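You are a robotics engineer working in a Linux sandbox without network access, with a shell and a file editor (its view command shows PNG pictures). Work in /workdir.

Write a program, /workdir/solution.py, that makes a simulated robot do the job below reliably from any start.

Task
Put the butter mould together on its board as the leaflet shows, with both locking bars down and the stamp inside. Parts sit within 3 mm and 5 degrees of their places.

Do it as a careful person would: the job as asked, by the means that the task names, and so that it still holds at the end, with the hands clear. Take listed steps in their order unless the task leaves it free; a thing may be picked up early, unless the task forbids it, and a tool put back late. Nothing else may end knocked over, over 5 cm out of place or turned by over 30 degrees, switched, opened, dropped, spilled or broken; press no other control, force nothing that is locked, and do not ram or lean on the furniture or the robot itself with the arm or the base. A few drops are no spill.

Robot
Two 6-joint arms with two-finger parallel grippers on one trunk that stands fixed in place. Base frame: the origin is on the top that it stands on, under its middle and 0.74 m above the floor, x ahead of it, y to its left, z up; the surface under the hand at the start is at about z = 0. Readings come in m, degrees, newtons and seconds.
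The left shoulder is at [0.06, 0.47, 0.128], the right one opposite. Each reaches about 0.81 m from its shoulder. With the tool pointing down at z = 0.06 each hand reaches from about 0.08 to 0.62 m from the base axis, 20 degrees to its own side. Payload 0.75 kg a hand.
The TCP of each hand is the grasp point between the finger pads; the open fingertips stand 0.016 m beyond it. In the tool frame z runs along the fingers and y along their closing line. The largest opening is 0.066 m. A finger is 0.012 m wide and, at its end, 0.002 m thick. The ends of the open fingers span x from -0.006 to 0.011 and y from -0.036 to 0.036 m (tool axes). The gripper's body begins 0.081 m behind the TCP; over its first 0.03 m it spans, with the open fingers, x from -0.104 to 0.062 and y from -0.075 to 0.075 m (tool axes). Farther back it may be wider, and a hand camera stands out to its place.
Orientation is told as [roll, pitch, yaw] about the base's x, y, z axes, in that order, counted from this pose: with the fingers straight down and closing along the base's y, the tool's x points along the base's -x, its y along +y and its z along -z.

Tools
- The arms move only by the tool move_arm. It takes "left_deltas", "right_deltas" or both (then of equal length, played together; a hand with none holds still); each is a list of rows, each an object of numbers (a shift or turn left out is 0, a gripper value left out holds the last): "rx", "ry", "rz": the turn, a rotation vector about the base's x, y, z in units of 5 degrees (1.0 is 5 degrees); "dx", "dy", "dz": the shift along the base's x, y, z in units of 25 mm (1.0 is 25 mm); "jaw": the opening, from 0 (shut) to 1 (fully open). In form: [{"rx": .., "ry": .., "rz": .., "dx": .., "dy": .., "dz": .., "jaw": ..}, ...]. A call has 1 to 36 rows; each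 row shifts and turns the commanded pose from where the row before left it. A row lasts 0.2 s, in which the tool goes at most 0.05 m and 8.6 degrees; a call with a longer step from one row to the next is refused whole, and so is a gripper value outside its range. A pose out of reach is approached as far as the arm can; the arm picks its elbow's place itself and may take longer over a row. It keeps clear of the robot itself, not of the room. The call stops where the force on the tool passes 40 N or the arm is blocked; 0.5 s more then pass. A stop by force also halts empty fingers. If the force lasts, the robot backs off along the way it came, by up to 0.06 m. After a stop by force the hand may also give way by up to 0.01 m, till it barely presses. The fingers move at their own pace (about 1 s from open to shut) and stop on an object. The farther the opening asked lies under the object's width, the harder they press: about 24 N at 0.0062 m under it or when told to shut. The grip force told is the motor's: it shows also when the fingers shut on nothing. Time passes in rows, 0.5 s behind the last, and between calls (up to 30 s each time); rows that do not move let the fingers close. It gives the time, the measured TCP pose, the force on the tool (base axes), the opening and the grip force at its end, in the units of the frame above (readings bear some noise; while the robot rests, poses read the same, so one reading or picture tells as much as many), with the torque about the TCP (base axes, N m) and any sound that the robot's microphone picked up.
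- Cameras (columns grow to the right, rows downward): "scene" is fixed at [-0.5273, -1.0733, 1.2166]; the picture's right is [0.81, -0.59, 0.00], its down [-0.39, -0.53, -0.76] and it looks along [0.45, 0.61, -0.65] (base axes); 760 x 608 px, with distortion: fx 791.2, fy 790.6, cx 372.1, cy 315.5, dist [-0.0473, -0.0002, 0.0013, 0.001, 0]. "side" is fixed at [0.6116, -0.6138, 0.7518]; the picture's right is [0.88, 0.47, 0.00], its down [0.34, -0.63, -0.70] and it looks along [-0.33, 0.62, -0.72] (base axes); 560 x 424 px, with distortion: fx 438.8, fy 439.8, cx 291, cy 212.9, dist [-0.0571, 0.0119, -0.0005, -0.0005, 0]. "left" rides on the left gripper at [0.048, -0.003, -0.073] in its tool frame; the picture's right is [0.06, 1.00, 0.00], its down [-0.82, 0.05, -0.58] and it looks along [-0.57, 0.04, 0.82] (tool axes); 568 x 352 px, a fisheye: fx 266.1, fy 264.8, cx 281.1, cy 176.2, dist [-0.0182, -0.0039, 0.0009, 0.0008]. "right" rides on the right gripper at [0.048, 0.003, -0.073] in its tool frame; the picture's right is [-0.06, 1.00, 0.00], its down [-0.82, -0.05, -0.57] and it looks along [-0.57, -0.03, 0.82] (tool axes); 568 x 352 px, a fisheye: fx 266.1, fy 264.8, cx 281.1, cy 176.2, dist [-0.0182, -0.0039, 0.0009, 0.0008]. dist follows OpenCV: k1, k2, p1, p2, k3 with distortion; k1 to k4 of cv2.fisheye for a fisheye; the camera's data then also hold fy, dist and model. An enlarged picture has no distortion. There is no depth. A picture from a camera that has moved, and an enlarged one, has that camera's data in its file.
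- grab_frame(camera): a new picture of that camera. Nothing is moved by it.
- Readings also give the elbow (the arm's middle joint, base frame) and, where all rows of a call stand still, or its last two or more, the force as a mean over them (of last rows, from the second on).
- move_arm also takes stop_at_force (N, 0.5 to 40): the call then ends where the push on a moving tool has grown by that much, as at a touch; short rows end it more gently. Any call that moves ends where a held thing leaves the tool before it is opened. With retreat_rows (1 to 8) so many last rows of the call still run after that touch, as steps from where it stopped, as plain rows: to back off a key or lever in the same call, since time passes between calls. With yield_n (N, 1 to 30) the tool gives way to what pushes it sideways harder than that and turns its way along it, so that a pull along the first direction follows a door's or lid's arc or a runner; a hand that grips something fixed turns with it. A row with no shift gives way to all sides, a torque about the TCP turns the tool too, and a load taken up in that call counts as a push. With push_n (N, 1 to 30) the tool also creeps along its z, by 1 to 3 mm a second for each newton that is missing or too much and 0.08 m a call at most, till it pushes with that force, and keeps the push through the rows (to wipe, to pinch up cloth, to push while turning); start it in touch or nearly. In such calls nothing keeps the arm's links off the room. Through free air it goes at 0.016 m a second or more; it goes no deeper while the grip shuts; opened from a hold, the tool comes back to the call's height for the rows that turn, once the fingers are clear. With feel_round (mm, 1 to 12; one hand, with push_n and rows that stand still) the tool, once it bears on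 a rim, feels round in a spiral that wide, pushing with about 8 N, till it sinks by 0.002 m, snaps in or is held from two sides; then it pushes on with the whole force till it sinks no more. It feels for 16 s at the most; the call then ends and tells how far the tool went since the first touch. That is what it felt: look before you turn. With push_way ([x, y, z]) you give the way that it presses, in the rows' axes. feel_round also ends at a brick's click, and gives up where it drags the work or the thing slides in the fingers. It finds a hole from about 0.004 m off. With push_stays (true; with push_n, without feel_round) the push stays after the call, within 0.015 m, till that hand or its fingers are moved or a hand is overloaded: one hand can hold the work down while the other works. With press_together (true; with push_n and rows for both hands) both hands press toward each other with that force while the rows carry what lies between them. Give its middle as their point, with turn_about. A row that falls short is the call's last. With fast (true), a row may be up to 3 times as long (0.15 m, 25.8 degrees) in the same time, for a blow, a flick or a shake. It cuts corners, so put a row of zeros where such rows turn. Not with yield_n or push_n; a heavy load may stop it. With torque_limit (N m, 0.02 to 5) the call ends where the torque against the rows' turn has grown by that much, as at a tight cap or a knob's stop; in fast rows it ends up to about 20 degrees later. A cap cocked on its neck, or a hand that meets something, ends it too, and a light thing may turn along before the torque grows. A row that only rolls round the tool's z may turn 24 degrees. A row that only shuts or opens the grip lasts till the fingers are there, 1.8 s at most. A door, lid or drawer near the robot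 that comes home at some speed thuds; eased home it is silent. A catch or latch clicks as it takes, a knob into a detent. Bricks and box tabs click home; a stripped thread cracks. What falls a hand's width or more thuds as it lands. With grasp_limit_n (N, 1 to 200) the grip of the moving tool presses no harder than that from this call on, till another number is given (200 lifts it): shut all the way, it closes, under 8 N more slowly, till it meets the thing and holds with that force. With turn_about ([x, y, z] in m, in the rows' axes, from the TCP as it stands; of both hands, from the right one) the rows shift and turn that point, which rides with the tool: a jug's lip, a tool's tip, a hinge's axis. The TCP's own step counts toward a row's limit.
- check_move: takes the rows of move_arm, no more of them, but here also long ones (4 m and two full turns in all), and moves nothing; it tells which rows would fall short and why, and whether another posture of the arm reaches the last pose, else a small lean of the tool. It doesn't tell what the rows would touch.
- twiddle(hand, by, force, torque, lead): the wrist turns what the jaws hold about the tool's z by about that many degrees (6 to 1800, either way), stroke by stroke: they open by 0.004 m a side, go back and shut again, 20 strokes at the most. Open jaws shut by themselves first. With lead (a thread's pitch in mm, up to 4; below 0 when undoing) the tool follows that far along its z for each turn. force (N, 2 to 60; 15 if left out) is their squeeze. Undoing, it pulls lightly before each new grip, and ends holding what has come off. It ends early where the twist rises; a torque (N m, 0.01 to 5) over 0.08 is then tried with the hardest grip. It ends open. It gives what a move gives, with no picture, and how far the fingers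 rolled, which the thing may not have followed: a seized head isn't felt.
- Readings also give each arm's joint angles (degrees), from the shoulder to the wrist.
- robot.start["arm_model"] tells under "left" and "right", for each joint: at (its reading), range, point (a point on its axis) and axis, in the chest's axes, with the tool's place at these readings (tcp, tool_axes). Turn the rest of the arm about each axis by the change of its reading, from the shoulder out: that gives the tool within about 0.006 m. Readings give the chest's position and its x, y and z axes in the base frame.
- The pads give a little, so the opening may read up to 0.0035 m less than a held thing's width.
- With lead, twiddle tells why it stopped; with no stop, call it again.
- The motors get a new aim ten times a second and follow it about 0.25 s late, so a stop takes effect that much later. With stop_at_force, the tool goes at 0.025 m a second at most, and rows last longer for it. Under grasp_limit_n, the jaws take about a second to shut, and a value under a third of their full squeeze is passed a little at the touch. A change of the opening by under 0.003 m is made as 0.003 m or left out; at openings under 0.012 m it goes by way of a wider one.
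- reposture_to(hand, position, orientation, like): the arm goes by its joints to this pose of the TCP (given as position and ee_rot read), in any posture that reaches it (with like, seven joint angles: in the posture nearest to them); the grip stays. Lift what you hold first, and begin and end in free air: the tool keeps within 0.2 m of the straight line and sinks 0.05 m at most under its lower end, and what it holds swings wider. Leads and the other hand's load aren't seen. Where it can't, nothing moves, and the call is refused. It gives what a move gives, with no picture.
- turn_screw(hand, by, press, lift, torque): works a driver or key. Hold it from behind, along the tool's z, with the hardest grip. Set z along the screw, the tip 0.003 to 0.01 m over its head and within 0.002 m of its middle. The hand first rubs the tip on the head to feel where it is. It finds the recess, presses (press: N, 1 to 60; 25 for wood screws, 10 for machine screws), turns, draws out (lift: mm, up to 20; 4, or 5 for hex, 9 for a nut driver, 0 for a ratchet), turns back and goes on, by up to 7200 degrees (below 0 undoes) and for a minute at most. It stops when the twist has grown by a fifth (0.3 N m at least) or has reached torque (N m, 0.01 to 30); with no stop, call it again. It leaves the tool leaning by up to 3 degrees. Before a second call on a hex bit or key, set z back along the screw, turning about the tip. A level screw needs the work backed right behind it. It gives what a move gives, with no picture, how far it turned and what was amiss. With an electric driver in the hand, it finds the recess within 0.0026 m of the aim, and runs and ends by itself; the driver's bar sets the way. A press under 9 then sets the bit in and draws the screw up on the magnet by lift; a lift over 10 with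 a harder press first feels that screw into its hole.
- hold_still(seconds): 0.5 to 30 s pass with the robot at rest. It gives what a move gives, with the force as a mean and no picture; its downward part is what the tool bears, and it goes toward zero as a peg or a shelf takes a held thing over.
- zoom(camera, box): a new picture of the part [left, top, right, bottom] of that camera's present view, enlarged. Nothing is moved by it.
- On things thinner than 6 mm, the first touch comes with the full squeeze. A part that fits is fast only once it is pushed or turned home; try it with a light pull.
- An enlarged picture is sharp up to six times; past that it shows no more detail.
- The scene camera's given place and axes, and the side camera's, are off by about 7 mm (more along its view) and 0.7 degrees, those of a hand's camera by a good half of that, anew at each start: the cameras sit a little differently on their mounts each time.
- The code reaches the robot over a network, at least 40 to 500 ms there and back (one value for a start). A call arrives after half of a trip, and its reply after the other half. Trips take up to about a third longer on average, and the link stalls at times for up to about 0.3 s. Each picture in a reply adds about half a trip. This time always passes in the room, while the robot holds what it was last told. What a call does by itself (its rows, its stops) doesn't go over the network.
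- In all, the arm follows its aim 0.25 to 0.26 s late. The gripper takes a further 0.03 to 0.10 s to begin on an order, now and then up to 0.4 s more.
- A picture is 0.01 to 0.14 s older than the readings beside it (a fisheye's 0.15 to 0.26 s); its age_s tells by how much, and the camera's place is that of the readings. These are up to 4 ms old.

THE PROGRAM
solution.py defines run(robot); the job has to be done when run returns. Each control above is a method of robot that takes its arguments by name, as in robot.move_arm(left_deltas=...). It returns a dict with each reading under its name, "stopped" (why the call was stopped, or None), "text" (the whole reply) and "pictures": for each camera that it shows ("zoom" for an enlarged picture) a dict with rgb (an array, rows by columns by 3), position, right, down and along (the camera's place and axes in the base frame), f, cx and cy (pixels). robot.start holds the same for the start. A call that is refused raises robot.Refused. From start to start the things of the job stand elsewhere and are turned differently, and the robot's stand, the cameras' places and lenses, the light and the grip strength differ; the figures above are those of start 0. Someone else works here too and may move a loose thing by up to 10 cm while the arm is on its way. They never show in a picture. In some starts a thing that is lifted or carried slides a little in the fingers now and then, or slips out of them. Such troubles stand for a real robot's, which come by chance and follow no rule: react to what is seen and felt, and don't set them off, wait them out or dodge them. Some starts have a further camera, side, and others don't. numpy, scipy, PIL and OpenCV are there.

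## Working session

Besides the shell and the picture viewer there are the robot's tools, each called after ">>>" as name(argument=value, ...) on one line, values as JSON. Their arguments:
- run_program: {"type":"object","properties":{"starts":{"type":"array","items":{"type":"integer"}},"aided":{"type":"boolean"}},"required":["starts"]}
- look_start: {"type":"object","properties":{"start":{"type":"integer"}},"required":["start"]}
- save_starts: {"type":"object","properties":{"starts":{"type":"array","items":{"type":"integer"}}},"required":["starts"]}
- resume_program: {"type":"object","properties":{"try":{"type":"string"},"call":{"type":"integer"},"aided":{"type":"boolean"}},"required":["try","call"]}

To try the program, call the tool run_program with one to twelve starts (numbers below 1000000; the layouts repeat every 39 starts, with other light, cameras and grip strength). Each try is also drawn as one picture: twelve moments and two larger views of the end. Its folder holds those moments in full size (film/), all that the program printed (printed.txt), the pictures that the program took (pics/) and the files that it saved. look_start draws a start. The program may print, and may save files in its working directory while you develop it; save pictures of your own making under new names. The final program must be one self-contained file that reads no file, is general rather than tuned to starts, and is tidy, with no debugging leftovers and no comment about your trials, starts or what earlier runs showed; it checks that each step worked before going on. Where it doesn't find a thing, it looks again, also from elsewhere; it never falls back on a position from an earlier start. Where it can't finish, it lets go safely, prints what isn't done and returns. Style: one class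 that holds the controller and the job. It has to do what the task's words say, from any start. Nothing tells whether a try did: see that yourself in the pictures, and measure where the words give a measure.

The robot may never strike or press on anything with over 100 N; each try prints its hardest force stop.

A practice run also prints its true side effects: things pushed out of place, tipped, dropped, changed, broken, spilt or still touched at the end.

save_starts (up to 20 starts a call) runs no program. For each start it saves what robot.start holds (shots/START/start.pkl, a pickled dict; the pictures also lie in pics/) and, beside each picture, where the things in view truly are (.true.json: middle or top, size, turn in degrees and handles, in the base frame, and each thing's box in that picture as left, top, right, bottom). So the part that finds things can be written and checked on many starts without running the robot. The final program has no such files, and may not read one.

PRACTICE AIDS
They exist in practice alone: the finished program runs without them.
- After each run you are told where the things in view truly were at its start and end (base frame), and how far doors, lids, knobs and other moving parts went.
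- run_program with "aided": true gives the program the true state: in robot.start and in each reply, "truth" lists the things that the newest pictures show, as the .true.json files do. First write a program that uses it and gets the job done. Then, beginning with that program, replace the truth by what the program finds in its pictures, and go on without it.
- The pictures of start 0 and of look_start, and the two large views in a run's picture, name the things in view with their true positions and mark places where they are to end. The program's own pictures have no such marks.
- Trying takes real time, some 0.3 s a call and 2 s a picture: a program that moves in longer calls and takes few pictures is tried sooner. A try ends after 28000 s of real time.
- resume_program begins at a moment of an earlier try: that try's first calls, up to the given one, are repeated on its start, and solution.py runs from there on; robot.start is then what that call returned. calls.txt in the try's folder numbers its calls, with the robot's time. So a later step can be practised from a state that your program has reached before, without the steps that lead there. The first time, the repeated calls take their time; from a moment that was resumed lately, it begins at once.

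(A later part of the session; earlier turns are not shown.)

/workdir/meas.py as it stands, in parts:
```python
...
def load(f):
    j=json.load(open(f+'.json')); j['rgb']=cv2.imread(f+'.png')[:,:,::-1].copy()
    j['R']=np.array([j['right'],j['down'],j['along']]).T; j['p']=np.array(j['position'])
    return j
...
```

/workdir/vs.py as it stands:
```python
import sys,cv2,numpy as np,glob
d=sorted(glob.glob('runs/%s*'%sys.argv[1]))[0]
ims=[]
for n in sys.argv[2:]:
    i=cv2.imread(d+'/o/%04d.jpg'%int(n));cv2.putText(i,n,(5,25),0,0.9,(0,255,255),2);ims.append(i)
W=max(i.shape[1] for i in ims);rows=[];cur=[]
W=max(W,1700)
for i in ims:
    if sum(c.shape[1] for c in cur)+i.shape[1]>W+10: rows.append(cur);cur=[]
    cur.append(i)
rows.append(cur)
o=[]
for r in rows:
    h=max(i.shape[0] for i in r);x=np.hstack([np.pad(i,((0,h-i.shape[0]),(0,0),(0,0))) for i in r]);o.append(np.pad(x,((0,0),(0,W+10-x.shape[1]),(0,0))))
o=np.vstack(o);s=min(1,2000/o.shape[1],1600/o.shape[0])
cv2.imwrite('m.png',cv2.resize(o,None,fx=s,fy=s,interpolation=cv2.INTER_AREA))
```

View /workdir/m.png

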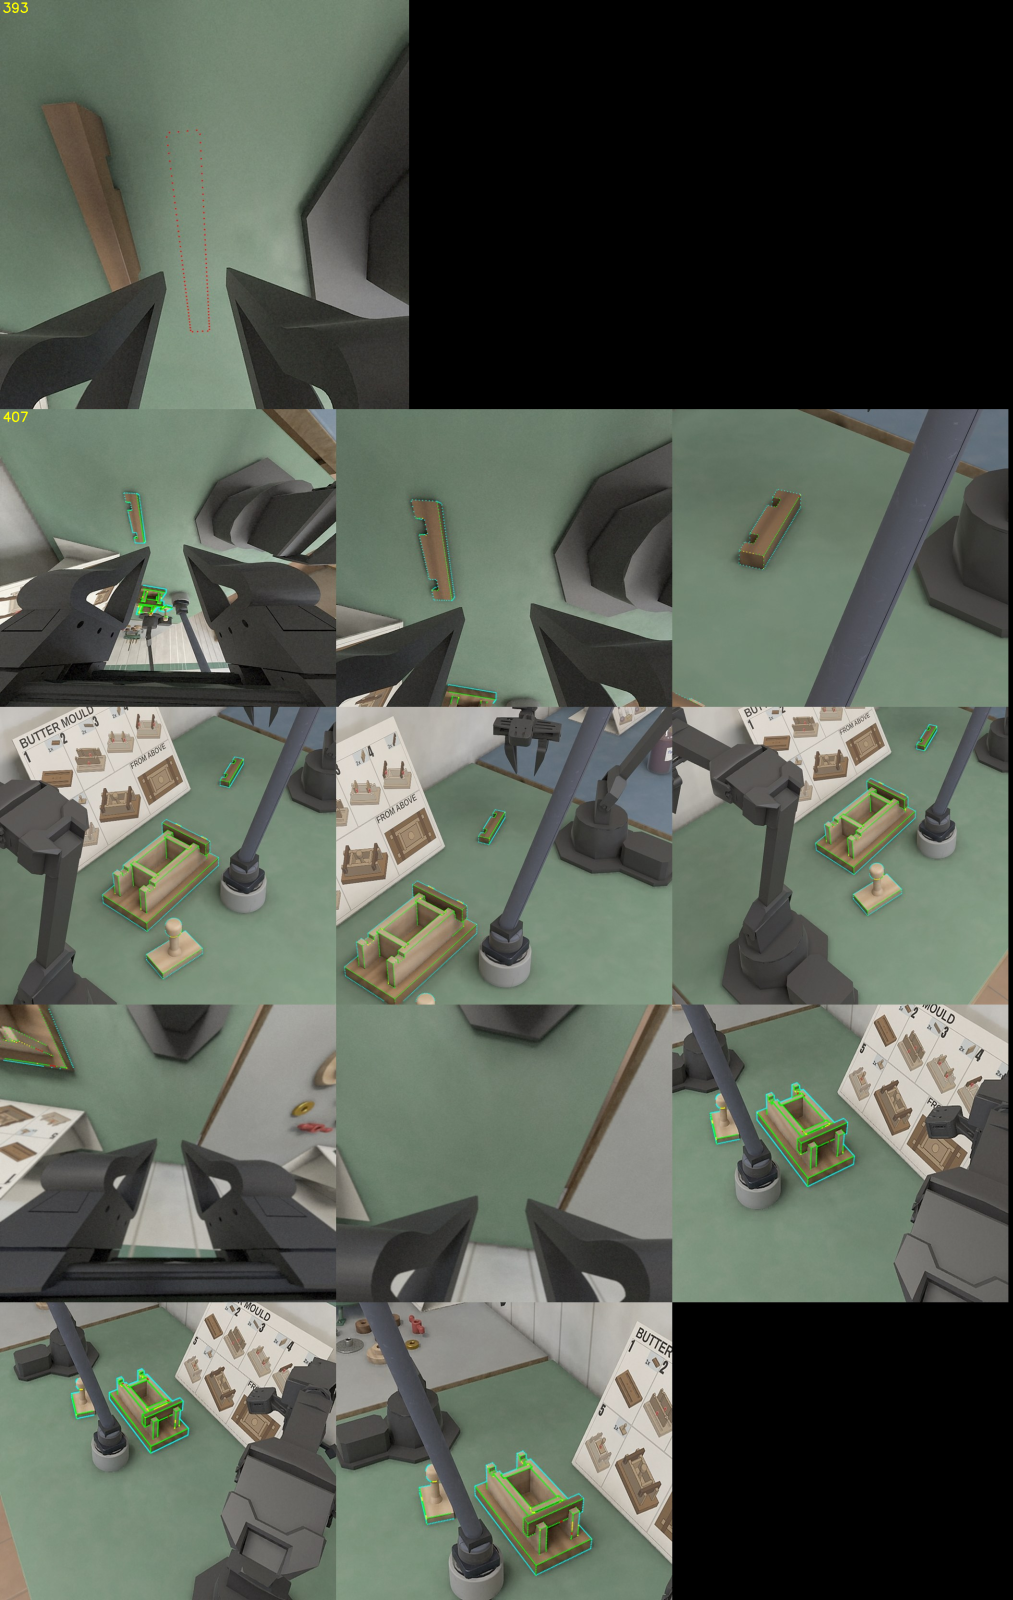

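```bash
cd /workdir && python3 -c "
import pickle; s=pickle.load(open('shots/7/start.pkl','rb')); print(s['arm_model']['right']['range'])"; for s in 100 101; do echo == $s; grep -v "look \|step\|RELEASE\|SAY Looking again: the .* slipped" runs/021_start$s/out.txt | sed 's/the held thing left.*//;s/STOPPED the .* fingers stopped//' | cut -c1-150 | tail -n +6; done
```

```text
[[-175.0, 175.0], [-104.0, 70.0], [0.0, 0.0], [2.0, 178.0], [-175.0, 175.0], [-105.0, 126.0], [-175.0, 175.0]]
== 100
 105  248 PLAN end right lean 0>0 up [0. 0. 1.] [ 0.  0. 38.] from [ 0.146 -0.174] to [ 0.239 -0.049  0.022] 
 154  330 WORK end True calls 28
 162  345 PLAN end right lean 0>0 up [0. 0. 1.] [ 0.  0. 38.] from [ 0.264 -0.175] to [0.128 0.048 0.   ] RELAY
 194  394 SETDOWN [ 0.003 -0.004  1.   ] low -0.0 [0.3 2.2 5.5]
 199  401 PLAN end left lean 0>0 up [0. 0. 1.] [ 0.  0. 38.] from [0.131 0.049] to [0.275 0.057 0.022] 
 254  482 WORK end True calls 28
 262  494 PLAN bar right lean 0>0 up [ 0. -0.  1.] [ 0.  0. 25.] from [ 0.278 -0.347] to [ 0.231 -0.074  0.056] 
 302  559 WORK bar True calls 18
 310  572 PLAN bar right lean 0>0 up [ 0. -0.  1.] [ 0.  0. 25.] from [ 0.415 -0.111] to [0.128 0.064 0.   ] RELAY
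 323  600 FORGET bar [ 0.342 -0.037  0.129]
 323  600    in row 8 (right hand): 
 335  628 SCAN rrssssllxxxx lost [] bo(257,4,71) st(453,281,46) ba(396,-80,86 up[0. 1. 0.])
 335  635 PLAN bar right lean 34>56 up [0. 1. 0.] [-9.  7. 14.] from [ 0.396 -0.08 ] to [ 0.272 -0.204  0.064] RELAY
 366  710 SETDOWN [-1.     0.003 -0.001] low -0.5 [0.9 0.8 4.7]
 371  728 PLAN bar right lean 50>40 up [-1.  0.  0.] [ 0.  0. 25.] from [ 0.272 -0.205] to [0.148 0.208 0.   ] RELAY
 387  771 FORGET bar [ 0.274 -0.163  0.179]
 387  771    in row 8 (right hand): 
 399  798 SCAN rrssssllxxxx lost [] bo(257,4,71) st(453,281,46) ba(371,-271,134 up[ 0. -1.  0.])
 399  805 PLAN bar right lean 34>56 up [ 0. -1.  0.] [ 9. -7. 14.] from [ 0.371 -0.271] to [ 0.252 -0.204  0.064] RELAY
 429  858 SETDOWN [1.    0.004 0.001] low -0.3 [ 1.9 -0.1  8.7]
 434  875 PLAN bar right lean 50>40 up [1. 0. 0.] [ 0.  0. 25.] from [ 0.249 -0.206] to [0.416 0.04  0.   ] RELAY
 449  908 FORGET bar [ 0.294 -0.14   0.172]
 449  908    in row 11 (right hand): 
 461  935 SCAN ssssllrrxxxx lost [] bo(257,5,71) st(452,281,46) ba(203,-243,1 up[-0. -1.  0.])
 461  944 PLAN bar right lean 34>56 up [-0. -1.  0.] [-9. -7. 14.] from [ 0.203 -0.243] to [ 0.096 -0.208  0.064] RELAY
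 476  975 FORGET bar [ 0.199 -0.239  0.183]
 476  975    in row 7 (right hand): 
 488  996 SCAN rrssssllxxxx lost [] bo(257,5,71) st(453,281,46) ba(206,-249,-6 up[-0. -1.  0.])
 488 1005 PLAN bar right lean 34>56 up [-0. -1.  0.] [-9. -7. 14.] from [ 0.206 -0.249] to [ 0.184 -0.224  0.064] RELAY
 518 1062 SETDOWN [-1.     0.01  -0.003] low 0.3 [-1.7 -1.3  6.1]
 523 1078 PLAN bar right lean 50>40 up [-1. -0. -0.] [ 0.  0. 25.] from [ 0.185 -0.226] to [0.128 0.168 0.   ] RELAY
 558 1142 SETDOWN [ 0.01  -0.003  1.   ] low -0.9 [-0.9 -4.6  6.7]
 563 1148 PLAN bar left lean 0>0 up [0. 0. 1.] [ 0.  0. 25.] from [0.129 0.169] to [0.283 0.084 0.056] 
 602 1214 WORK bar True calls 16
 610 1226 PLAN stamp left lean 0>0 up [-0. -0.  1.] [ 0.  0. 73.] from [0.453 0.281] to [0.257 0.005 0.022] 
 622 1248 FORGET stamp [0.376 0.11  0.129]
 622 1248    in row 22 (left hand): 
 634 1272 SCAN ssssllrrxxxx lost [] bo(257,5,71) st(408,182,100)
 634 1273 PLAN stamp left lean 0>0 up [-0.  0.  1.] [ 0.  0. 73.] from [0.408 0.182] to [0.257 0.005 0.022] 
 682 1345 WORK stamp True calls 23
 690 1358 SAY The mould is put together.
 693 1364 END sim 832.400 robot wall 1139.204
== 101
 109  279 PLAN end right lean 0>0 up [-0. -0.  1.] [ 0.  0. 38.] from [ 0.306 -0.322] to [ 0.186 -0.12   0.022] 
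 124  310 FORGET end [ 0.282 -0.236  0.124]
 124  310    in row 10 (right hand): 
 136  336 SCAN rrssssllxxxx lost [] bo(239,-140,-20) ba(472,-354,176) ba(429,-465,53) en(173,-316,17) st(438,192,58) en(361,-317,15 up[ 0. -1. -0.])
 136  337 PLAN end right lean 0>0 up [ 0. -0.  1.] [ 0.  0. 38.] from [ 0.173 -0.316] to [ 0.186 -0.121  0.022] 
 182  417 WORK end True calls 26
 190  434 PLAN end right lean 40>50 up [ 0. -1.  0.] [-30.  -8.  26.] from [ 0.361 -0.316] to [0.276 0.044 0.034] RELAY
 229  497 SETDOWN [-1.     0.01   0.001] low -1.0 [ 0.  -1.   4.9]
 234  512 PLAN end left lean 50>40 up [-1.  0. -0.] [ 0.  0. 38.] from [0.273 0.046] to [0.244 0.024 0.   ] RELAY
 253  553 FORGET end [0.289 0.018 0.142]
 253  553    in row 18 (left hand): 
 265  581 SCAN ssssllrrxxxx lost [] bo(238,-142,-20) ba(472,-354,176) ba(430,-465,53) st(438,192,58) en(389,74,33 up[ 0. -1. -0.])
 265  586 PLAN end left lean 40>50 up [ 0. -1. -0.] [-30.  -8.  26.] from [0.389 0.074] to [0.148 0.196 0.034] RELAY
 298  668 SETDOWN [-1.    -0.004  0.002] low -0.1 [ 0.6 -1.6  5.7]
 303  687 PLAN end left lean 42>48 up [-1.  0. -0.] [ 0.  0. 38.] from [0.149 0.197] to [ 0.348 -0.028  0.   ] RELAY
 334  748 SETDOWN [ 0.004 -0.     1.   ] low -0.2 [-1.7  2.4  4.5]
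 339  755 PLAN end right lean 0>0 up [ 0. -0.  1.] [ 0.  0. 38.] from [ 0.348 -0.029] to [ 0.291 -0.16   0.022] 
 393  847 WORK end True calls 25
 401  860 PLAN bar right lean 0>0 up [ 0. -0.  1.] [ 0.  0. 25.] from [ 0.43  -0.465] to [ 0.16  -0.113  0.056] 
 406  869 FORGET bar [ 0.43  -0.465  0.   ]
 406  869 SAY Looking again: the bar is not where it was.
 420  895 SCAN rrssssllxxxx lost [] bo(239,-142,-20) ba(473,-354,176) st(439,192,58) ba(395,-523,53)
 420  896 PLAN bar right lean 0>0 up [-0. -0.  1.] [ 0.  0. 25.] from [ 0.395 -0.523] to [ 0.161 -0.114  0.056] 
 454  961 WORK bar True calls 15
 462  974 PLAN bar right lean 8>8 up [ 0. -0.  1.] [ 0.  0. 25.] from [ 0.473 -0.353] to [ 0.317 -0.169  0.056] 
 498 1036 WORK bar True calls 14
 506 1050 PLAN stamp left lean 0>0 up [-0. -0.  1.] [ 0.  0. 73.] from [0.439 0.192] to [0.18  0.044 0.   ] RELAY
 540 1105 SETDOWN [-0.003  0.001  1.   ] low 0.2 [0.  2.1 8.3]
 545 1112 PLAN stamp right lean 0>0 up [-0.  0.  1.] [ 0.  0. 73.] from [0.18  0.044] to [ 0.239 -0.141  0.022] 
 592 1197 WORK stamp True calls 23
 600 1210 SAY The mould is put together.
 603 1216 END sim 794.100 robot wall 1066.636
```

```bash
cd /workdir && for s in 102 104 110 107 111; do echo == $s; grep -B3 -A2 "SAY Looking\|WORK.*False" runs/021_start$s/out.txt | grep -v STOPPED | cut -c1-190; done; grep -A4 "WORK" runs/021_start111/out.txt | grep -v step | cut -c1-190 | head -50
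```

```text
== 102
 208  449 RELEASE [  0.61   0.68  -0.11 |  0.51   0.24   0.24] [-0.6 -2.   5.4] board [204.6  25.1]
 213  456   look r 2 d [  0.26  -0.31   0.51 | -0.12  -0.04  -0.03]  en0.91 bo0.99 en0.96 ba0.98 si0.99 si0.98
 213  457 PLAN bar right lean 0>0 up [-0.  0.  1.] [ 0.  0. 25.] from [ 0.146 -0.217] to [ 0.211 -0.058  0.056] 
 215  461 SAY Looking again: the right arm finds no way.
 226  483 SCAN sssllrrxxx lost [] bo(204,25,-85) ba(341,-27,104) st(490,259,45) ba(145,-217,89)
 226  484 PLAN bar right lean 0>0 up [ 0. -0.  1.] [ 0.  0. 25.] from [ 0.341 -0.027] to [ 0.211 -0.058  0.056] 
--
 283  581    step bar to 0 [  0.87  -0.04   6.28 |  0.01   3.24  -0.01] load 5.4 stuck 9
 284  583    step bar to 0 [  0.67  -0.02   6.38 |  0.02   3.24  -0.11] load 6.1 stuck 10
 285  585    step bar to 0 [  0.50  -0.02   6.45 |  0.22   3.15  -0.10] load 8.9 stuck 11
 285  585 WORK bar False calls 35
 294  607   look r 4 d [ -0.12   0.46   0.63 |  0.44  -0.07  -0.14] grip [ -0.18  -0.48  -1.97 | -0.24  -2.68   0.37] en1.00 bo1.00 en0.97 si0.98 ba1.00 si0.96 ba*0.99
 294  607    step bar to 17 [ -1.00  -1.36  27.80 | -0.48   9.43   0.07] load 0.0 
== 104
  64  178   look l 2 d [  0.00   0.00   0.00 |  0.00   0.00   0.00] grip [  0.33   0.23   4.07 |  0.21  -0.03  -0.11] bo0.71 si*0.98
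  68  185   look l 2 d [ -0.79   1.34   1.91 | -0.63   0.03   0.13] grip [ -0.02  -0.13  -0.12 | -0.16   0.02  -0.12] bo0.56 en0.53 ba0.68 si0.52 st0.72 si*0.98
  68  185 FORGET board [ 0.185 -0.031  0.   ]
  68  185 SAY Looking again: the board is not where it was.
  83  223 SCAN llsssssrrxxxxx lost [] en(188,-225,1) ba(367,-66,166) en(247,-287,162) ba(358,-225,41) st(357,63,22) si(227,-42,85 up[-0.07  0.    1.  ]) bo(186,-30,85)
  83  224 PLAN side left lean 4>0 up [-0.07  0.    1.  ] [-0.  0. 36.] from [ 0.227 -0.042] to [ 0.223 -0.034  0.014] 
--
 347  575   look l 1 d [  6.81   7.21   2.22 |  0.73   0.23   1.47]  ba0.90 en0.33 st0.94 si0.92 bo0.94 si0.93
 349  577   look l 1 d [  0.00   0.00   0.00 |  0.00   0.00   0.00]  ba0.17 en0.00 ba0.39 st0.03 si0.71 bo0.33
 349  577 FORGET stamp [0.356 0.06  0.   ]
 349  577 SAY Looking again: the stamp is not where it was.
 362  611 SCAN llssssrrxxxx lost [] bo(188,-26,85) st(359,67,23)
 362  612 PLAN stamp left lean 8>8 up [0. 0. 1.] [ 0.  0. 73.] from [0.359 0.067] to [ 0.188 -0.026  0.022] 
== 110
  71  186   look l 2 d [  0.00   0.00   0.00 |  0.00   0.00   0.00] grip [ -0.18  -0.64   1.25 | -0.19  -0.18  -0.11] si*1.00
  76  211   look l 2 d [  6.61   1.11   2.96 |  0.68   0.70   0.66] grip [ -0.16  -0.30  -0.08 | -0.28   0.18   0.14] si0.54 bo0.59 en0.68 en0.80 si*0.98
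  76  211 FORGET board [ 0.242 -0.054 -0.   ]
  76  211 SAY Looking again: the board is not where it was.
  91  248 SCAN llsssssrrxxxxx lost [] ba(473,-95,99) si(243,-88,-14 up[-0.09  0.05  0.99]) st(414,131,27) en(288,-195,20) en(218,-238,175) ba(579,-223,133) bo(242,-56,-14)
  91  248 PLAN side left lean 11>16 up [-0.09  0.05  0.99] [ 0.  0. 39.] from [ 0.243 -0.088] to [ 0.233 -0.093  0.014] 
== 107
 346  561   look l 1 d [  3.52   9.24   0.77 |  0.78   0.29   0.76]  bo1.00 st0.96
 348  563   look l 1 d [  0.00   0.00   0.00 |  0.00   0.00   0.00]  st0.04
 348  563 FORGET stamp [ 0.5    0.111 -0.   ]
 348  563 SAY Looking again: the stamp is not where it was.
 361  584 SCAN llssssrrxxxx lost [] bo(243,-0,7) st(501,115,146)
 361  584 PLAN stamp left lean 16>16 up [-0.  0.  1.] [ 0.  0. 73.] from [0.501 0.115] to [ 0.243 -0.     0.022] 
== 111
 334  568   look l 2 d [ -0.08  -0.07   0.23 | -0.00   0.04  -0.01] grip [  0.17   1.27   0.28 |  0.02   0.18   0.09] bo1.00 en0.17 si0.90 ba0.87 si1.00 st*0.98 ba0.87 en1.00
 336  570 FORGET stamp [0.329 0.166 0.123]
 336  570 SAY Looking again: the stamp slipped out of the fingers.
 348  595 SCAN llssssrrxxxx lost [] bo(267,38,-10) st(323,198,24)
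 348  596 PLAN stamp left lean 0>0 up [ 0. -0.  1.] [ 0.  0. 73.] from [0.323 0.198] to [0.267 0.038 0.022] 
  51  164 WORK side True calls 17
  54  168   look l 2 d [  0.35  -0.04   0.30 | -0.08   0.11  -0.05] grip [  0.31  -0.50   0.13 | -0.65   0.37   0.07] bo1.00 st0.87 si*0.98 en1.00
  54  168 RELEASE [  0.79  -0.98   0.01 | -0.68   0.06  -0.02] [-0.9  3.  10.9] board [269.7  38.2]
  59  174   look l 2 d [ -0.21   0.25  -0.21 |  0.07   0.00  -0.01]  bo1.00 st0.93 ba0.17 si1.00 en1.00
  59  175 PLAN side left lean 0>0 up [-0. -0.  1.] [ 0.  0. 41.] from [0.47  0.202] to [0.276 0.075 0.014] 
--
  99  229 WORK side True calls 16
 102  233   look l 2 d [  0.35  -0.53  -0.01 |  0.06  -0.17  -0.00] grip [  0.04   0.37  -0.15 |  0.55  -0.43   0.26] bo1.00 st0.97 si1.00 si*0.99
 102  233 RELEASE [  0.37   0.52  -0.17 |  0.19   0.03  -0.04] [-1.9  5.5 10.7] board [267.7  38.2]
 107  240   look l 2 d [ -0.24   0.69   0.27 |  0.07   0.21   0.04]  bo1.00 si1.00 st0.97 si0.95
 107  240 PLAN end right lean 8>8 up [-0. -0.  1.] [ 0.  0. 38.] from [ 0.314 -0.263] to [0.212 0.047 0.022] 
--
 150  306 WORK end True calls 22
 153  310   look r 2 d [  0.08  -0.05  -0.02 | -0.05  -0.09   0.00] grip [  0.04  -0.00   0.03 | -0.02   0.02   0.02] bo0.95 si0.94 si0.94 en*0.98
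 153  310 RELEASE [ -0.77  -0.01   0.44 |  0.38   0.63   0.58] [-0.3 -1.6 10.6] board [267.5  38. ]
 158  317   look r 2 d [  0.23   0.04  -0.24 | -0.18  -0.02   0.03]  bo1.00 si0.94 st1.00 si0.96 en0.97
 158  317 PLAN end right lean 16>16 up [ 0. -0.  1.] [ 0.  0. 38.] from [ 0.175 -0.176] to [0.323 0.028 0.022] 
--
 209  384 WORK end True calls 28
 212  388   look r 2 d [ -0.06   0.00   0.07 |  0.07  -0.05   0.03] grip [  0.51   0.14  -0.01 |  0.22  -0.12   0.00] bo0.91 si0.68 st0.48 si0.98 en*0.97 en0.94
 212  388 RELEASE [  1.30   0.50   0.13 |  0.17  -0.84   0.75] [-1.5 -1.8  9.9] board [267.   38.5]
 217  395   look r 2 d [  0.13  -0.10  -0.33 | -0.08   0.14  -0.02]  bo0.99 en0.98 si0.79 st0.94 si0.97 en0.91
 217  396 PLAN bar right lean 8>8 up [ 0. -0.  1.] [ 0.  0. 25.] from [ 0.382 -0.179] to [0.185 0.053 0.056] 
--
 254  452 WORK bar True calls 18
 257  456   look r 2 d [ -0.04  -0.01   0.16 |  0.06  -0.01   0.00] grip [ -0.02   0.01   0.45 | -0.19   0.31  -0.15] bo0.98 si0.78 si0.93 en0.97 ba*0.99 en0.95
 257  456 RELEASE [  1.50   0.19  -0.08 | -0.41  -0.41  -0.11] [ 0.5  0.4 10.1] board [267.5  38.4]
 262  462   look r 2 d [  0.13  -0.23   0.22 | -0.10   0.01  -0.06]  bo1.00 en0.94 si0.74 st0.75 ba0.92 si0.96 en0.98
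 262  463 PLAN bar right lean 16>16 up [-0. -0.  1.] [ 0.  0. 25.] from [ 0.339 -0.349] to [0.349 0.024 0.056] 
--
 310  534 WORK bar True calls 28
 313  539   look r 2 d [  0.08   0.19  -0.29 |  0.11  -0.07  -0.00] grip [ -0.60  -0.02  -0.04 |  0.00   0.33  -0.09] bo0.99 en1.00 si0.62 st0.75 si0.97 ba*0.94 ba1.00 en0.95
 313  539 RELEASE [  0.76   0.04  -0.08 | -0.26   0.20   0.34] [-0.1 -1.  12.4] board [267.2  38.2]
 318  547   look r 2 d [  0.04  -0.23  -0.75 | -0.12   0.31  -0.02]  bo1.00 en1.00 si0.80 st0.94 ba0.99 ba0.98 si0.94 en0.94
 318  547 PLAN stamp left lean 0>0 up [-0. -0.  1.] [ 0.  0. 73.] from [0.327 0.182] to [0.267 0.038 0.022] 
--
 397  677 WORK stamp True calls 28
 400  685   look l 2 d [  0.52  -0.37   0.98 |  0.09  -0.03   0.02] grip [ 18.70 -33.14  -2.04 |-21.47 -11.90   0.27] bo1.00 en0.50 si1.00 ba1.00 ba0.97 si0.95 en0.85 st*0.80
 408  715   look l 4 d [ -0.73   2.70   1.18 | -0.07   0.12   0.04] grip [-15.69  28.11  16.58 | 20.26  11.11   0.02] bo0.96 en0.95 si0.98 ba0.96 ba0.99 si0.95 en0.97 st*0.95
--
 441  766 WORK stamp True calls 33
 444  772   look l 2 d [  0.03  -0.05  -0.13 |  0.03  -0.00   0.00] grip [ 18.18 -31.67  -1.84 |-20.56 -11.91  -0.87] bo0.96 en0.63 si1.00 ba1.00 ba0.96 si0.90 en0.94 st*0.73
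 451  795   look l 4 d [ -0.77   1.85   2.22 |  0.12   0.03   0.02] grip [-14.57  25.19  15.74 | 17.85   9.91   0.93] bo0.96 en1.00 si0.97 ba0.99 ba0.99 si1.00 en0.98 st*0.98
--
 482  836 WORK stamp True calls 31
 485  840   look l 2 d [  0.04   0.00  -0.26 |  0.04   0.01  -0.00] grip [ -0.09  -0.29  -0.25 | -0.16   0.07   0.22] bo1.00 en0.89 si1.00 ba0.94 ba0.97 si0.89 en0.98 st*0.94
 485  840 RELEASE [  0.10  -1.95  -0.33 | -0.32   0.12   0.04] [-1.   1.5  9.7] board [266.8  38.8]
 490  847   look l 2 d [ -0.06   0.16   0.45 |  0.01   0.05   0.01]  bo1.00 en0.94 si1.00 ba0.98 ba0.99 si0.88 en0.98 st0.95
 490  847 SAY The mould is put together.
```

```bash
cd /workdir && python3 vs.py 021_start104 347 349 68 && cp m.png m1.png && python3 vs.py 021_start107 346 348 && cp m.png m2.png; awk '$1>342 && $1<352' runs/021_start104/sends.txt; awk '$1>342 && $1<352' runs/021_start107/sends.txt
```

```text
344 r 23 -117.4 37.87 -59.93 4.45 26.56 -115.34 325.6 -488.7 262.5 1.6 0.1 1.7 0.0259
346 l 16 -22.96 86.8 -118.08 -8.28 33.88 77.96 357.9 56.4 141.2 -2.5 1.4 -1.5 0.0626
348 l 3 -1.43 0.36 3.67 -0.41 -5.55 0.43 348.8 46.1 120.0 2.6 -3.1 0.4 0.0475
350 l 7 -0.2 -0.33 -10.66 0.29 10.03 -1.56 348.3 44.6 179.0 0.4 0.1 -1.9 0.0475
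343 r 20 -108.12 8.38 -34.6 -6.48 26.61 -8.9 310.8 -490.0 264.7 1.9 -0.9 1.7 0.0262
345 l 13 -19.06 89.23 -129.23 4.13 26.9 21.63 502.8 112.2 134.7 -3.1 3.0 -1.0 0.0624
347 l 3 -0.94 0.21 3.25 -0.13 -5.47 -0.5 500.9 100.6 117.6 2.7 -2.8 1.1 0.0475
349 l 7 -0.03 1.31 -12.66 0.14 10.76 0.08 502.1 100.1 172.2 -1.8 1.6 -0.9 0.0475
```

View /workdir/m1.png

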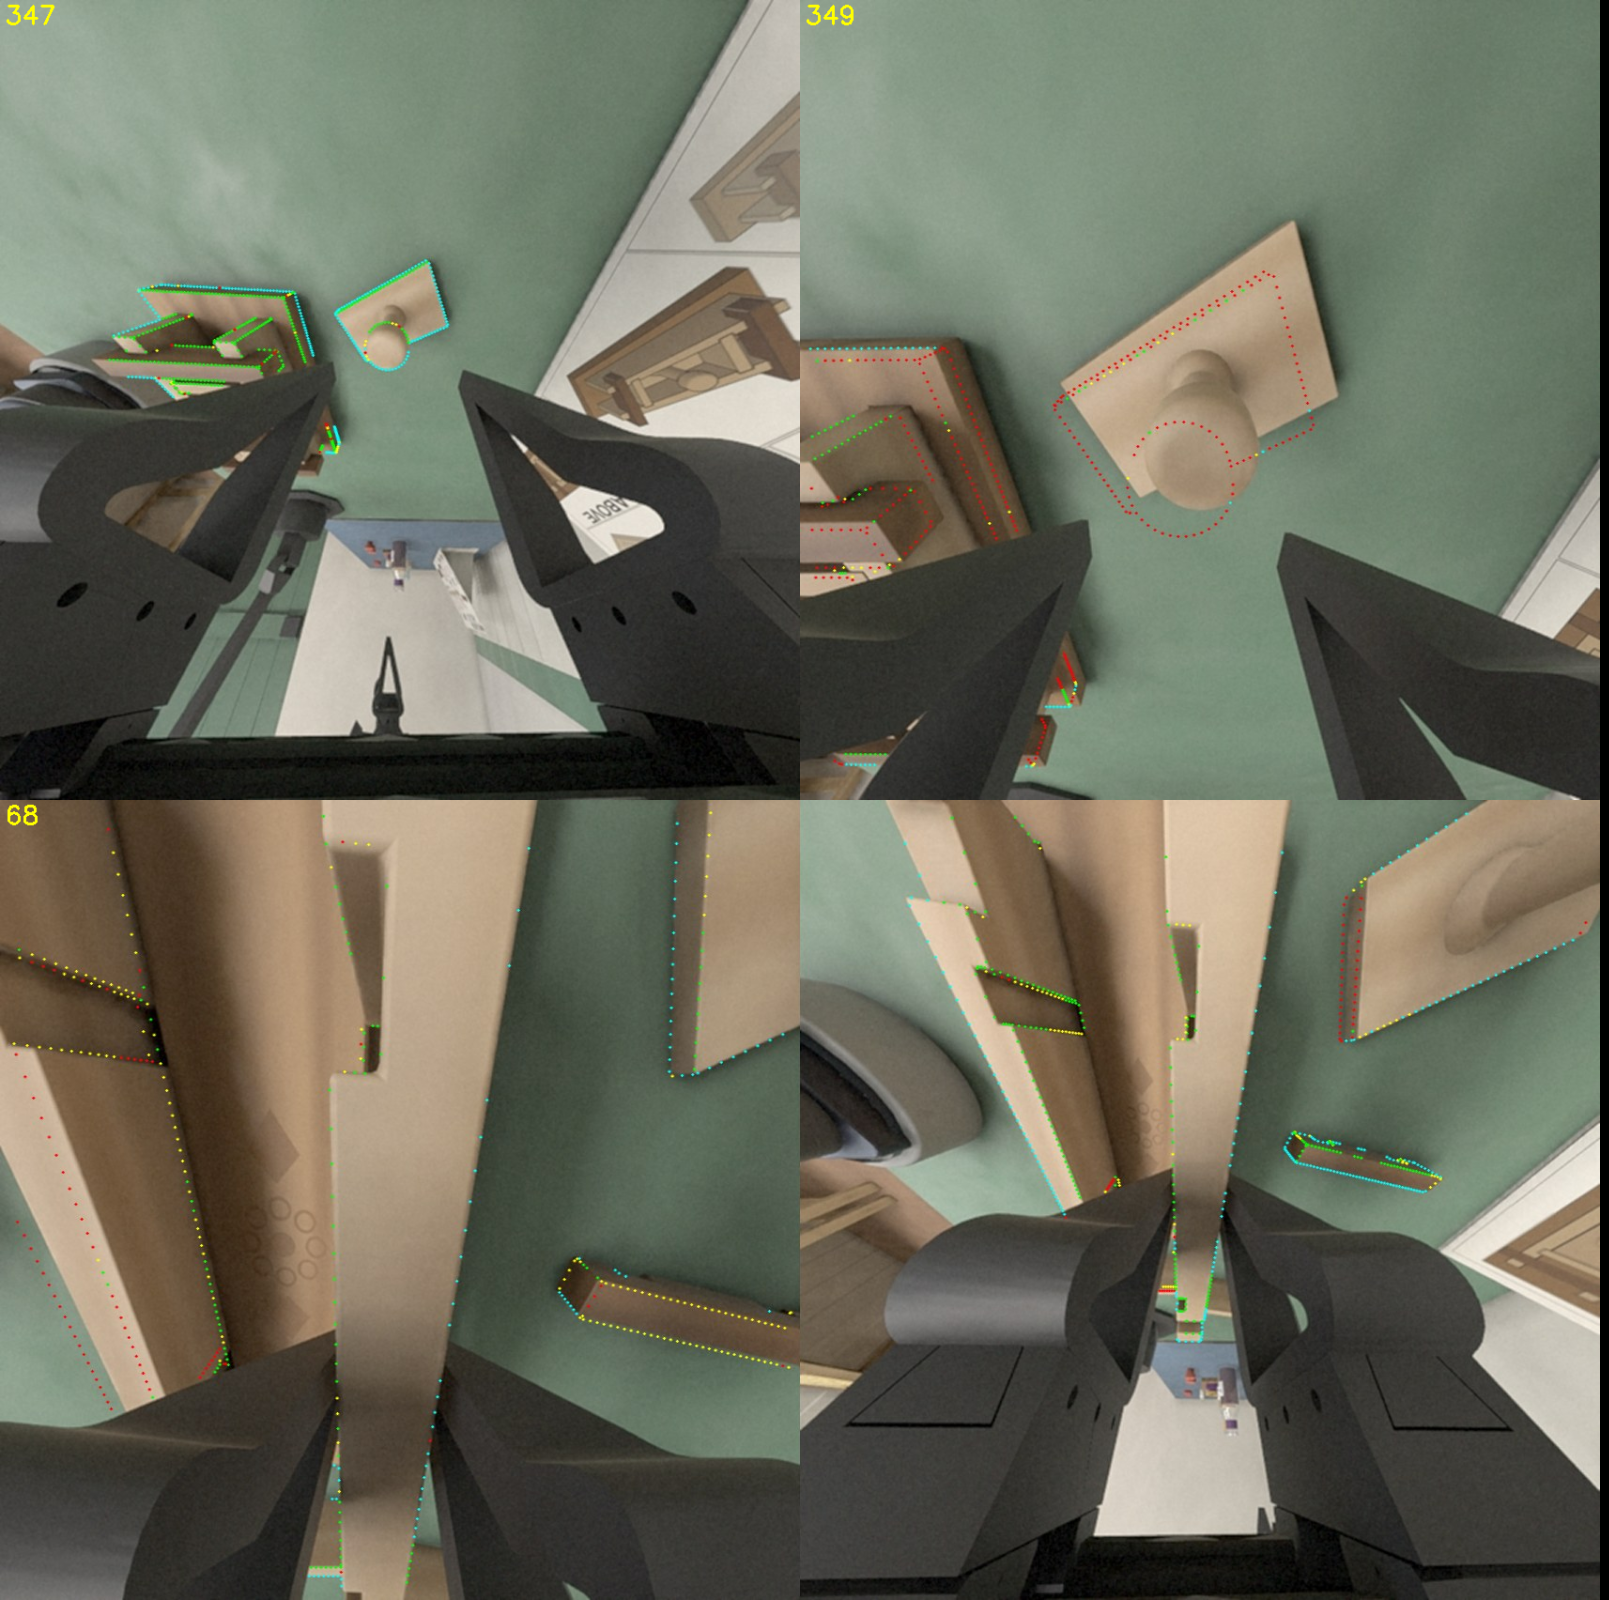

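```bash
cd /workdir && python3 vs.py 021_start111 400 485; sed -n '/ 348  596/,/ 408  715/p' runs/021_start111/out.txt | cut -c1-180 | grep -v "step" ;  sed -n '/ 348  596/,/ 408  715/p' runs/021_start111/out.txt | tail -8 | cut -c1-120
```

```text
 348  596 PLAN stamp left lean 0>0 up [ 0. -0.  1.] [ 0.  0. 73.] from [0.323 0.198] to [0.267 0.038 0.022] 
 351  604   look l 1 d [  0.48  -0.55   0.63 |  0.00   0.15  -0.05]  bo1.00 si0.98 ba0.74 ba0.85 si0.94 en1.00 st0.87
 353  607   look l 1 d [ -0.14  -0.59  -0.64 |  0.09  -0.03   0.00]  bo1.00 si0.25 ba1.00 st0.96
 358  617   look l 2 d [ -0.03   0.11   0.39 |  0.06   0.12   0.03] grip [ -0.07   0.71   0.26 | -0.05  -0.09   0.07] bo1.00 si0.95 ba0.89 si1.00 st*0.97 ba0.65 en1.00
 362  625   look l 2 d [  1.09   1.00   0.76 |  0.05   0.09   0.11] grip [ -0.04  -0.12  -0.25 |  0.00   0.14  -0.06] bo0.99 en0.75 si0.94 ba0.98 ba0.94 si0.95 en0.98 st*0.91
 369  637   look l 4 d [ -0.28  -0.28   0.29 | -0.38  -0.23  -0.18] grip [  0.03   0.10   0.15 |  0.02  -0.07  -0.01] bo0.94 en0.89 si0.95 ba0.97 ba0.98 si0.97 en0.99 st*0.96
 397  677 WORK stamp True calls 28
 400  685   look l 2 d [  0.52  -0.37   0.98 |  0.09  -0.03   0.02] grip [ 18.70 -33.14  -2.04 |-21.47 -11.90   0.27] bo1.00 en0.50 si1.00 ba1.00 ba0.97 si0.95 en0.85 st*0.80
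 408  715   look l 4 d [ -0.73   2.70   1.18 | -0.07   0.12   0.04] grip [-15.69  28.11  16.58 | 20.26  11.11   0.02] bo0.96 en0.95 si0.98 ba0.96 ba0.99 si0.95 en0.97 st*0.95
 393  670    step stamp to 0 [ -0.13   0.52   9.10 | -0.29   0.04   0.14] load 0.0 
 394  672    step stamp to 0 [  0.00   0.25   4.00 | -0.29   0.04   0.06] load -0.5 
 395  673    step stamp to 0 [  0.22   0.39   2.21 | -0.30   0.04   0.07] load -0.2 
 396  675    step stamp to 0 [  0.07   0.26   0.31 | -0.30   0.04   0.08] load 0.2 
 397  677    step stamp to 0 [ -0.01   0.24  -0.49 | -0.25   0.20  -0.21] load 4.8 
 397  677 WORK stamp True calls 28
 400  685   look l 2 d [  0.52  -0.37   0.98 |  0.09  -0.03   0.02] grip [ 18.70 -33.14  -2.04 |-21.47 -11.90   0.27] bo
 408  715   look l 4 d [ -0.73   2.70   1.18 | -0.07   0.12   0.04] grip [-15.69  28.11  16.58 | 20.26  11.11   0.02] bo
```

View /workdir/m.png

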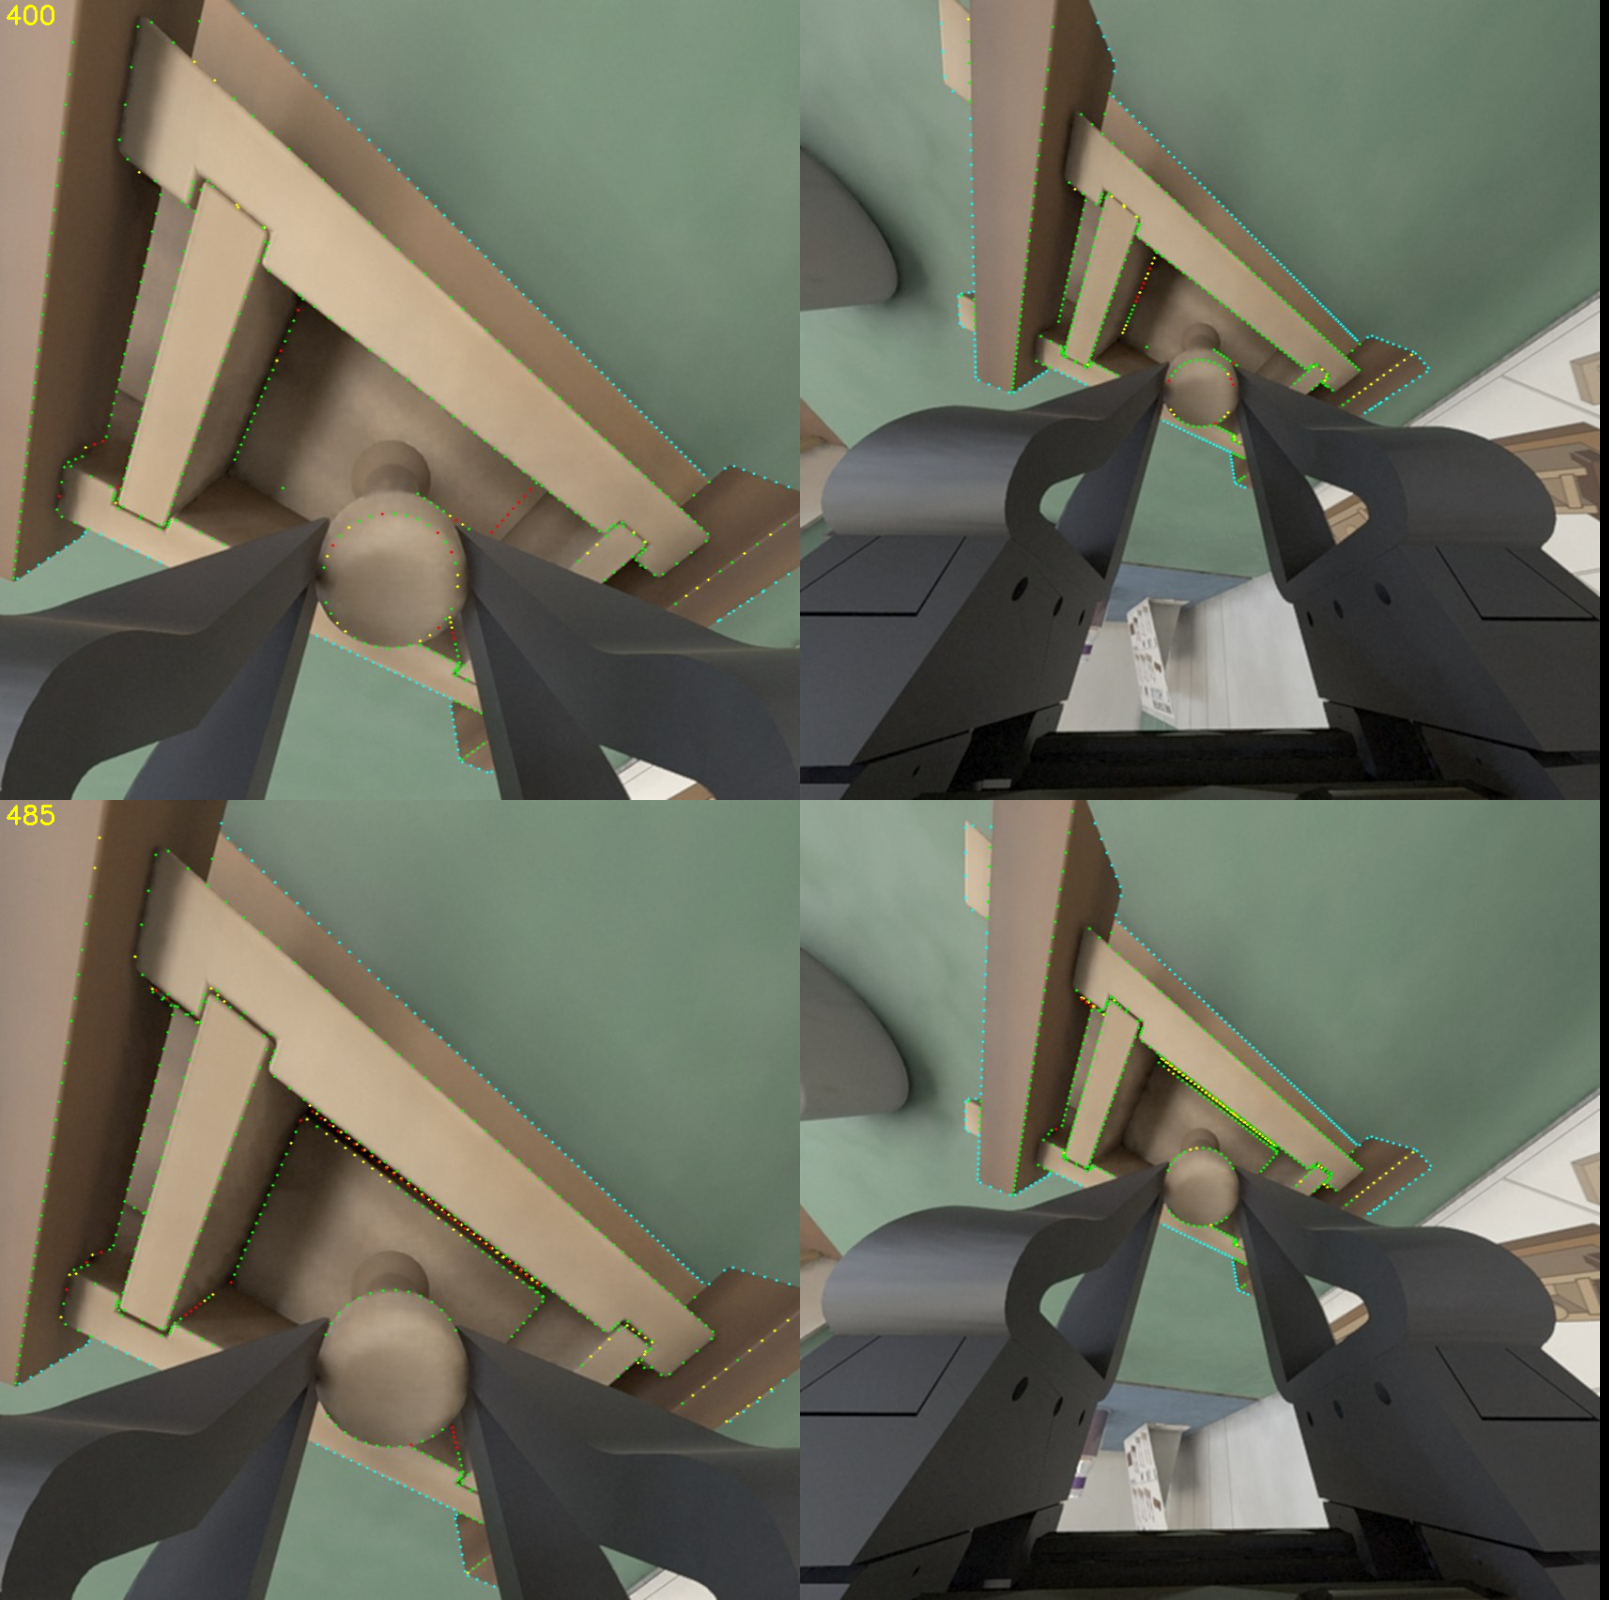

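```bash
cd /workdir && ls runs/021_start102/film | head -5; awk '$1>209 && $1<232' runs/021_start102/sends.txt; sed -n '/ 226  484/,/WORK bar True/p' runs/021_start102/out.txt | cut -c1-150 | sed 's/step bar//' | tail -n +5 | head -48
```

```text
00_0s.png
01_35s.png
02_64s.png
03_85s.png
04_107s.png
210 r 1 0.02 0.17 -0.06 0.04 0.12 0.04 198.6 71.9 55.4 -0.5 -1.6 0.7 0.0297
211 r 5 0.03 0.83 -9.16 0.22 9.18 -2.71 197.8 71.7 95.1 -0.8 1.3 -1.3 0.0297
215 r 17 -15.78 -63.44 52.41 12.76 3.29 74.94 145.6 -222.4 132.0 0.8 0.8 1.6 0.0459
216 r 5 0.02 -1.47 -5.55 0.24 7.14 -0.84 145.0 -222.4 167.3 -0.5 1.7 -1.1 0.0459
228 r 15 -8.21 71.3 -112.86 3.91 42.42 -24.73 340.3 -27.3 95.3 -0.2 0.8 0.7 0.0459
230 r 3 -0.19 0.26 4.15 -0.18 -4.14 0.0 339.9 -32.2 71.6 1.9 2.6 0.8 0.0307
 244  515   look r 2 d [ -0.19   1.04  -0.01 |  0.39   0.08   0.04] grip [ -0.28   0.05  -1.78 | -0.03   0.63   0.09] en0.82 bo1.00 en0.92 si0.99 ba1.
 250  525   look r 4 d [ -0.21  -0.01  -0.09 | -0.03  -0.11   0.10] grip [ -0.11  -0.46  -0.79 | -0.80  -0.21  -0.03] en1.00 bo1.00 en0.99 si0.98 ba1.
 250  525     to 17 [  2.01  -0.37  30.50 |  0.40   7.03   0.48] load 0.0 
 251  528     to 17 [  0.58  -0.15  23.67 |  0.19   6.22  -0.20] load 0.0 
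 252  529     to 17 [  0.90   0.14  20.95 |  0.28   6.22  -0.11] load -0.2 
 253  530     to 17 [  0.64  -0.41  18.84 |  0.38   6.23  -0.12] load -0.1 
 254  531     to 17 [  0.37   0.10  17.04 |  0.38   6.23  -0.12] load 0.5 
 254  531     to 15 [  0.37   0.10  17.04 |  0.38   6.23  -0.12] load 0.5 
 255  533     to 15 [  0.62  -0.15  14.06 |  0.18   6.32  -0.12] load 0.3 
 255  533     to 12 [  0.62  -0.15  14.06 |  0.18   6.32  -0.12] load 0.3 
 256  534     to 12 [  0.64   0.06  12.56 | -0.00   6.02  -0.11] load 0.6 
 257  535     to 12 [ -0.79   1.08  11.24 |  0.20   5.94  -0.11] load -0.4 
 257  535     to 9.500 [ -0.79   1.08  11.24 |  0.20   5.94  -0.11] load -0.4 
 258  537     to 9.500 [  0.14  -0.05   9.23 |  0.12   5.64  -0.11] load -0.6 
 258  537     to 7.500 [  0.14  -0.05   9.23 |  0.12   5.64  -0.11] load -0.6 
 259  538     to 7.500 [ -0.05   0.04   8.12 |  0.04   5.34  -0.20] load -0.7 
 260  540     to 7.500 [ -0.05   0.03   7.82 |  0.04   5.34  -0.20] load 0.9 
 261  542     to 7.500 [ -0.33   0.50   6.91 |  0.14   5.35  -0.20] load -0.3 
 262  543     to 7.500 [ -0.22   0.59   6.70 |  0.14   5.34  -0.21] load 0.1 
 262  543     to 4.500 [ -0.22   0.59   6.70 |  0.14   5.34  -0.21] load 0.1 
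 263  545     to 4.500 [  1.08   0.97   5.13 |  0.29   4.38  -0.09] load 1.5 
 264  547     to 4.500 [ -0.78   0.74   5.04 |  0.30   4.38  -0.29] load 2.3 
 264  547     to 0 [ -0.78   0.74   5.04 |  0.30   4.38  -0.29] load 2.3 
 265  549     to 0 [ -1.02   0.56   5.38 |  0.04   1.94  -0.34] load 3.6 
 266  550   look r 1 d [ -0.51   0.01  -0.62 | -0.19   0.12   0.11] grip [  0.82   0.48   1.10 |  0.75  -1.86  -0.07] en0.96 bo0.76 si1.00 ba1.00 si0.
 267  552     to 0 [  0.38  -0.01   5.35 | -0.22   3.67  -0.19] load 4.0 stuck 1
 268  554     to 0 [  0.46  -0.28   5.14 | -0.12   3.67  -0.19] load 3.7 stuck 2
 269  556     to 0 [ -0.11  -0.63   4.97 | -0.32   3.76  -0.19] load 5.5 stuck 3
 270  558     to 0 [  0.03  -0.90   4.28 | -0.43   3.86  -0.10] load 0.9 stuck 4
 271  559     to 0 [  1.41  -0.51   3.69 | -0.40   1.52   0.23] load 3.9 
 272  561   look r 1 d [  0.03  -0.11   0.57 | -0.12  -0.04   0.05] grip [  1.40   0.24   2.22 | -0.15  -1.68  -0.31] en0.92 bo0.94 si0.95 ba1.00 si0.
 273  563     to 0 [  1.01  -0.29   6.52 | -0.02   3.04   0.01] load 4.3 stuck 1
 274  565     to 0 [  1.01  -0.33   6.53 | -0.12   3.04   0.10] load 6.7 stuck 2
 275  566     to 0 [  0.94  -0.32   6.53 | -0.12   2.94   0.10] load 7.6 stuck 3
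 276  568     to 0 [  1.36  -0.08   6.46 | -0.42   2.94   0.29] load 4.9 stuck 4
 277  570   look r 1 d [  0.10   0.01   0.21 | -0.03  -0.04   0.02] grip [  0.07  -0.01  -0.03 | -0.02  -0.24  -0.01] en0.96 bo0.92 si0.97 ba1.00 si1.
 278  572     to 0 [  1.07   0.23   6.63 | -0.46   3.22  -0.05] load 4.4 stuck 5
 279  573     to 0 [  0.56   0.30   6.60 | -0.17   3.23  -0.03] load 6.5 stuck 6
 280  575     to 0 [  0.21   0.17   6.56 |  0.15   3.05  -0.11] load 8.1 stuck 7
 281  577     to 0 [  0.11   0.18   6.56 |  0.15   3.05  -0.11] load 6.6 stuck 8
 282  578   look r 1 d [ -0.03   0.03  -0.19 | -0.06  -0.01   0.01] grip [  0.04  -0.01  -0.02 | -0.00  -0.19   0.00] en0.96 bo0.75 si0.92 ba0.95 si0.
 283  581     to 0 [  0.87  -0.04   6.28 |  0.01   3.24  -0.01] load 5.4 stuck 9
 284  583     to 0 [  0.67  -0.02   6.38 |  0.02   3.24  -0.11] load 6.1 stuck 10
 285  585     to 0 [  0.50  -0.02   6.45 |  0.22   3.15  -0.10] load 8.9 stuck 11
 285  585 WORK bar False calls 35
 294  607   look r 4 d [ -0.12   0.46   0.63 |  0.44  -0.07  -0.14] grip [ -0.18  -0.48  -1.97 | -0.24  -2.68   0.37] en1.00 bo1.00 en0.97 si0.98 ba1.
 294  607     to 17 [ -1.00  -1.36  27.80 | -0.48   9.43   0.07] load 0.0 
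 295  609     to 17 [  2.15  -1.58  22.73 | -0.61   7.31   1.19] load 0.0 
```

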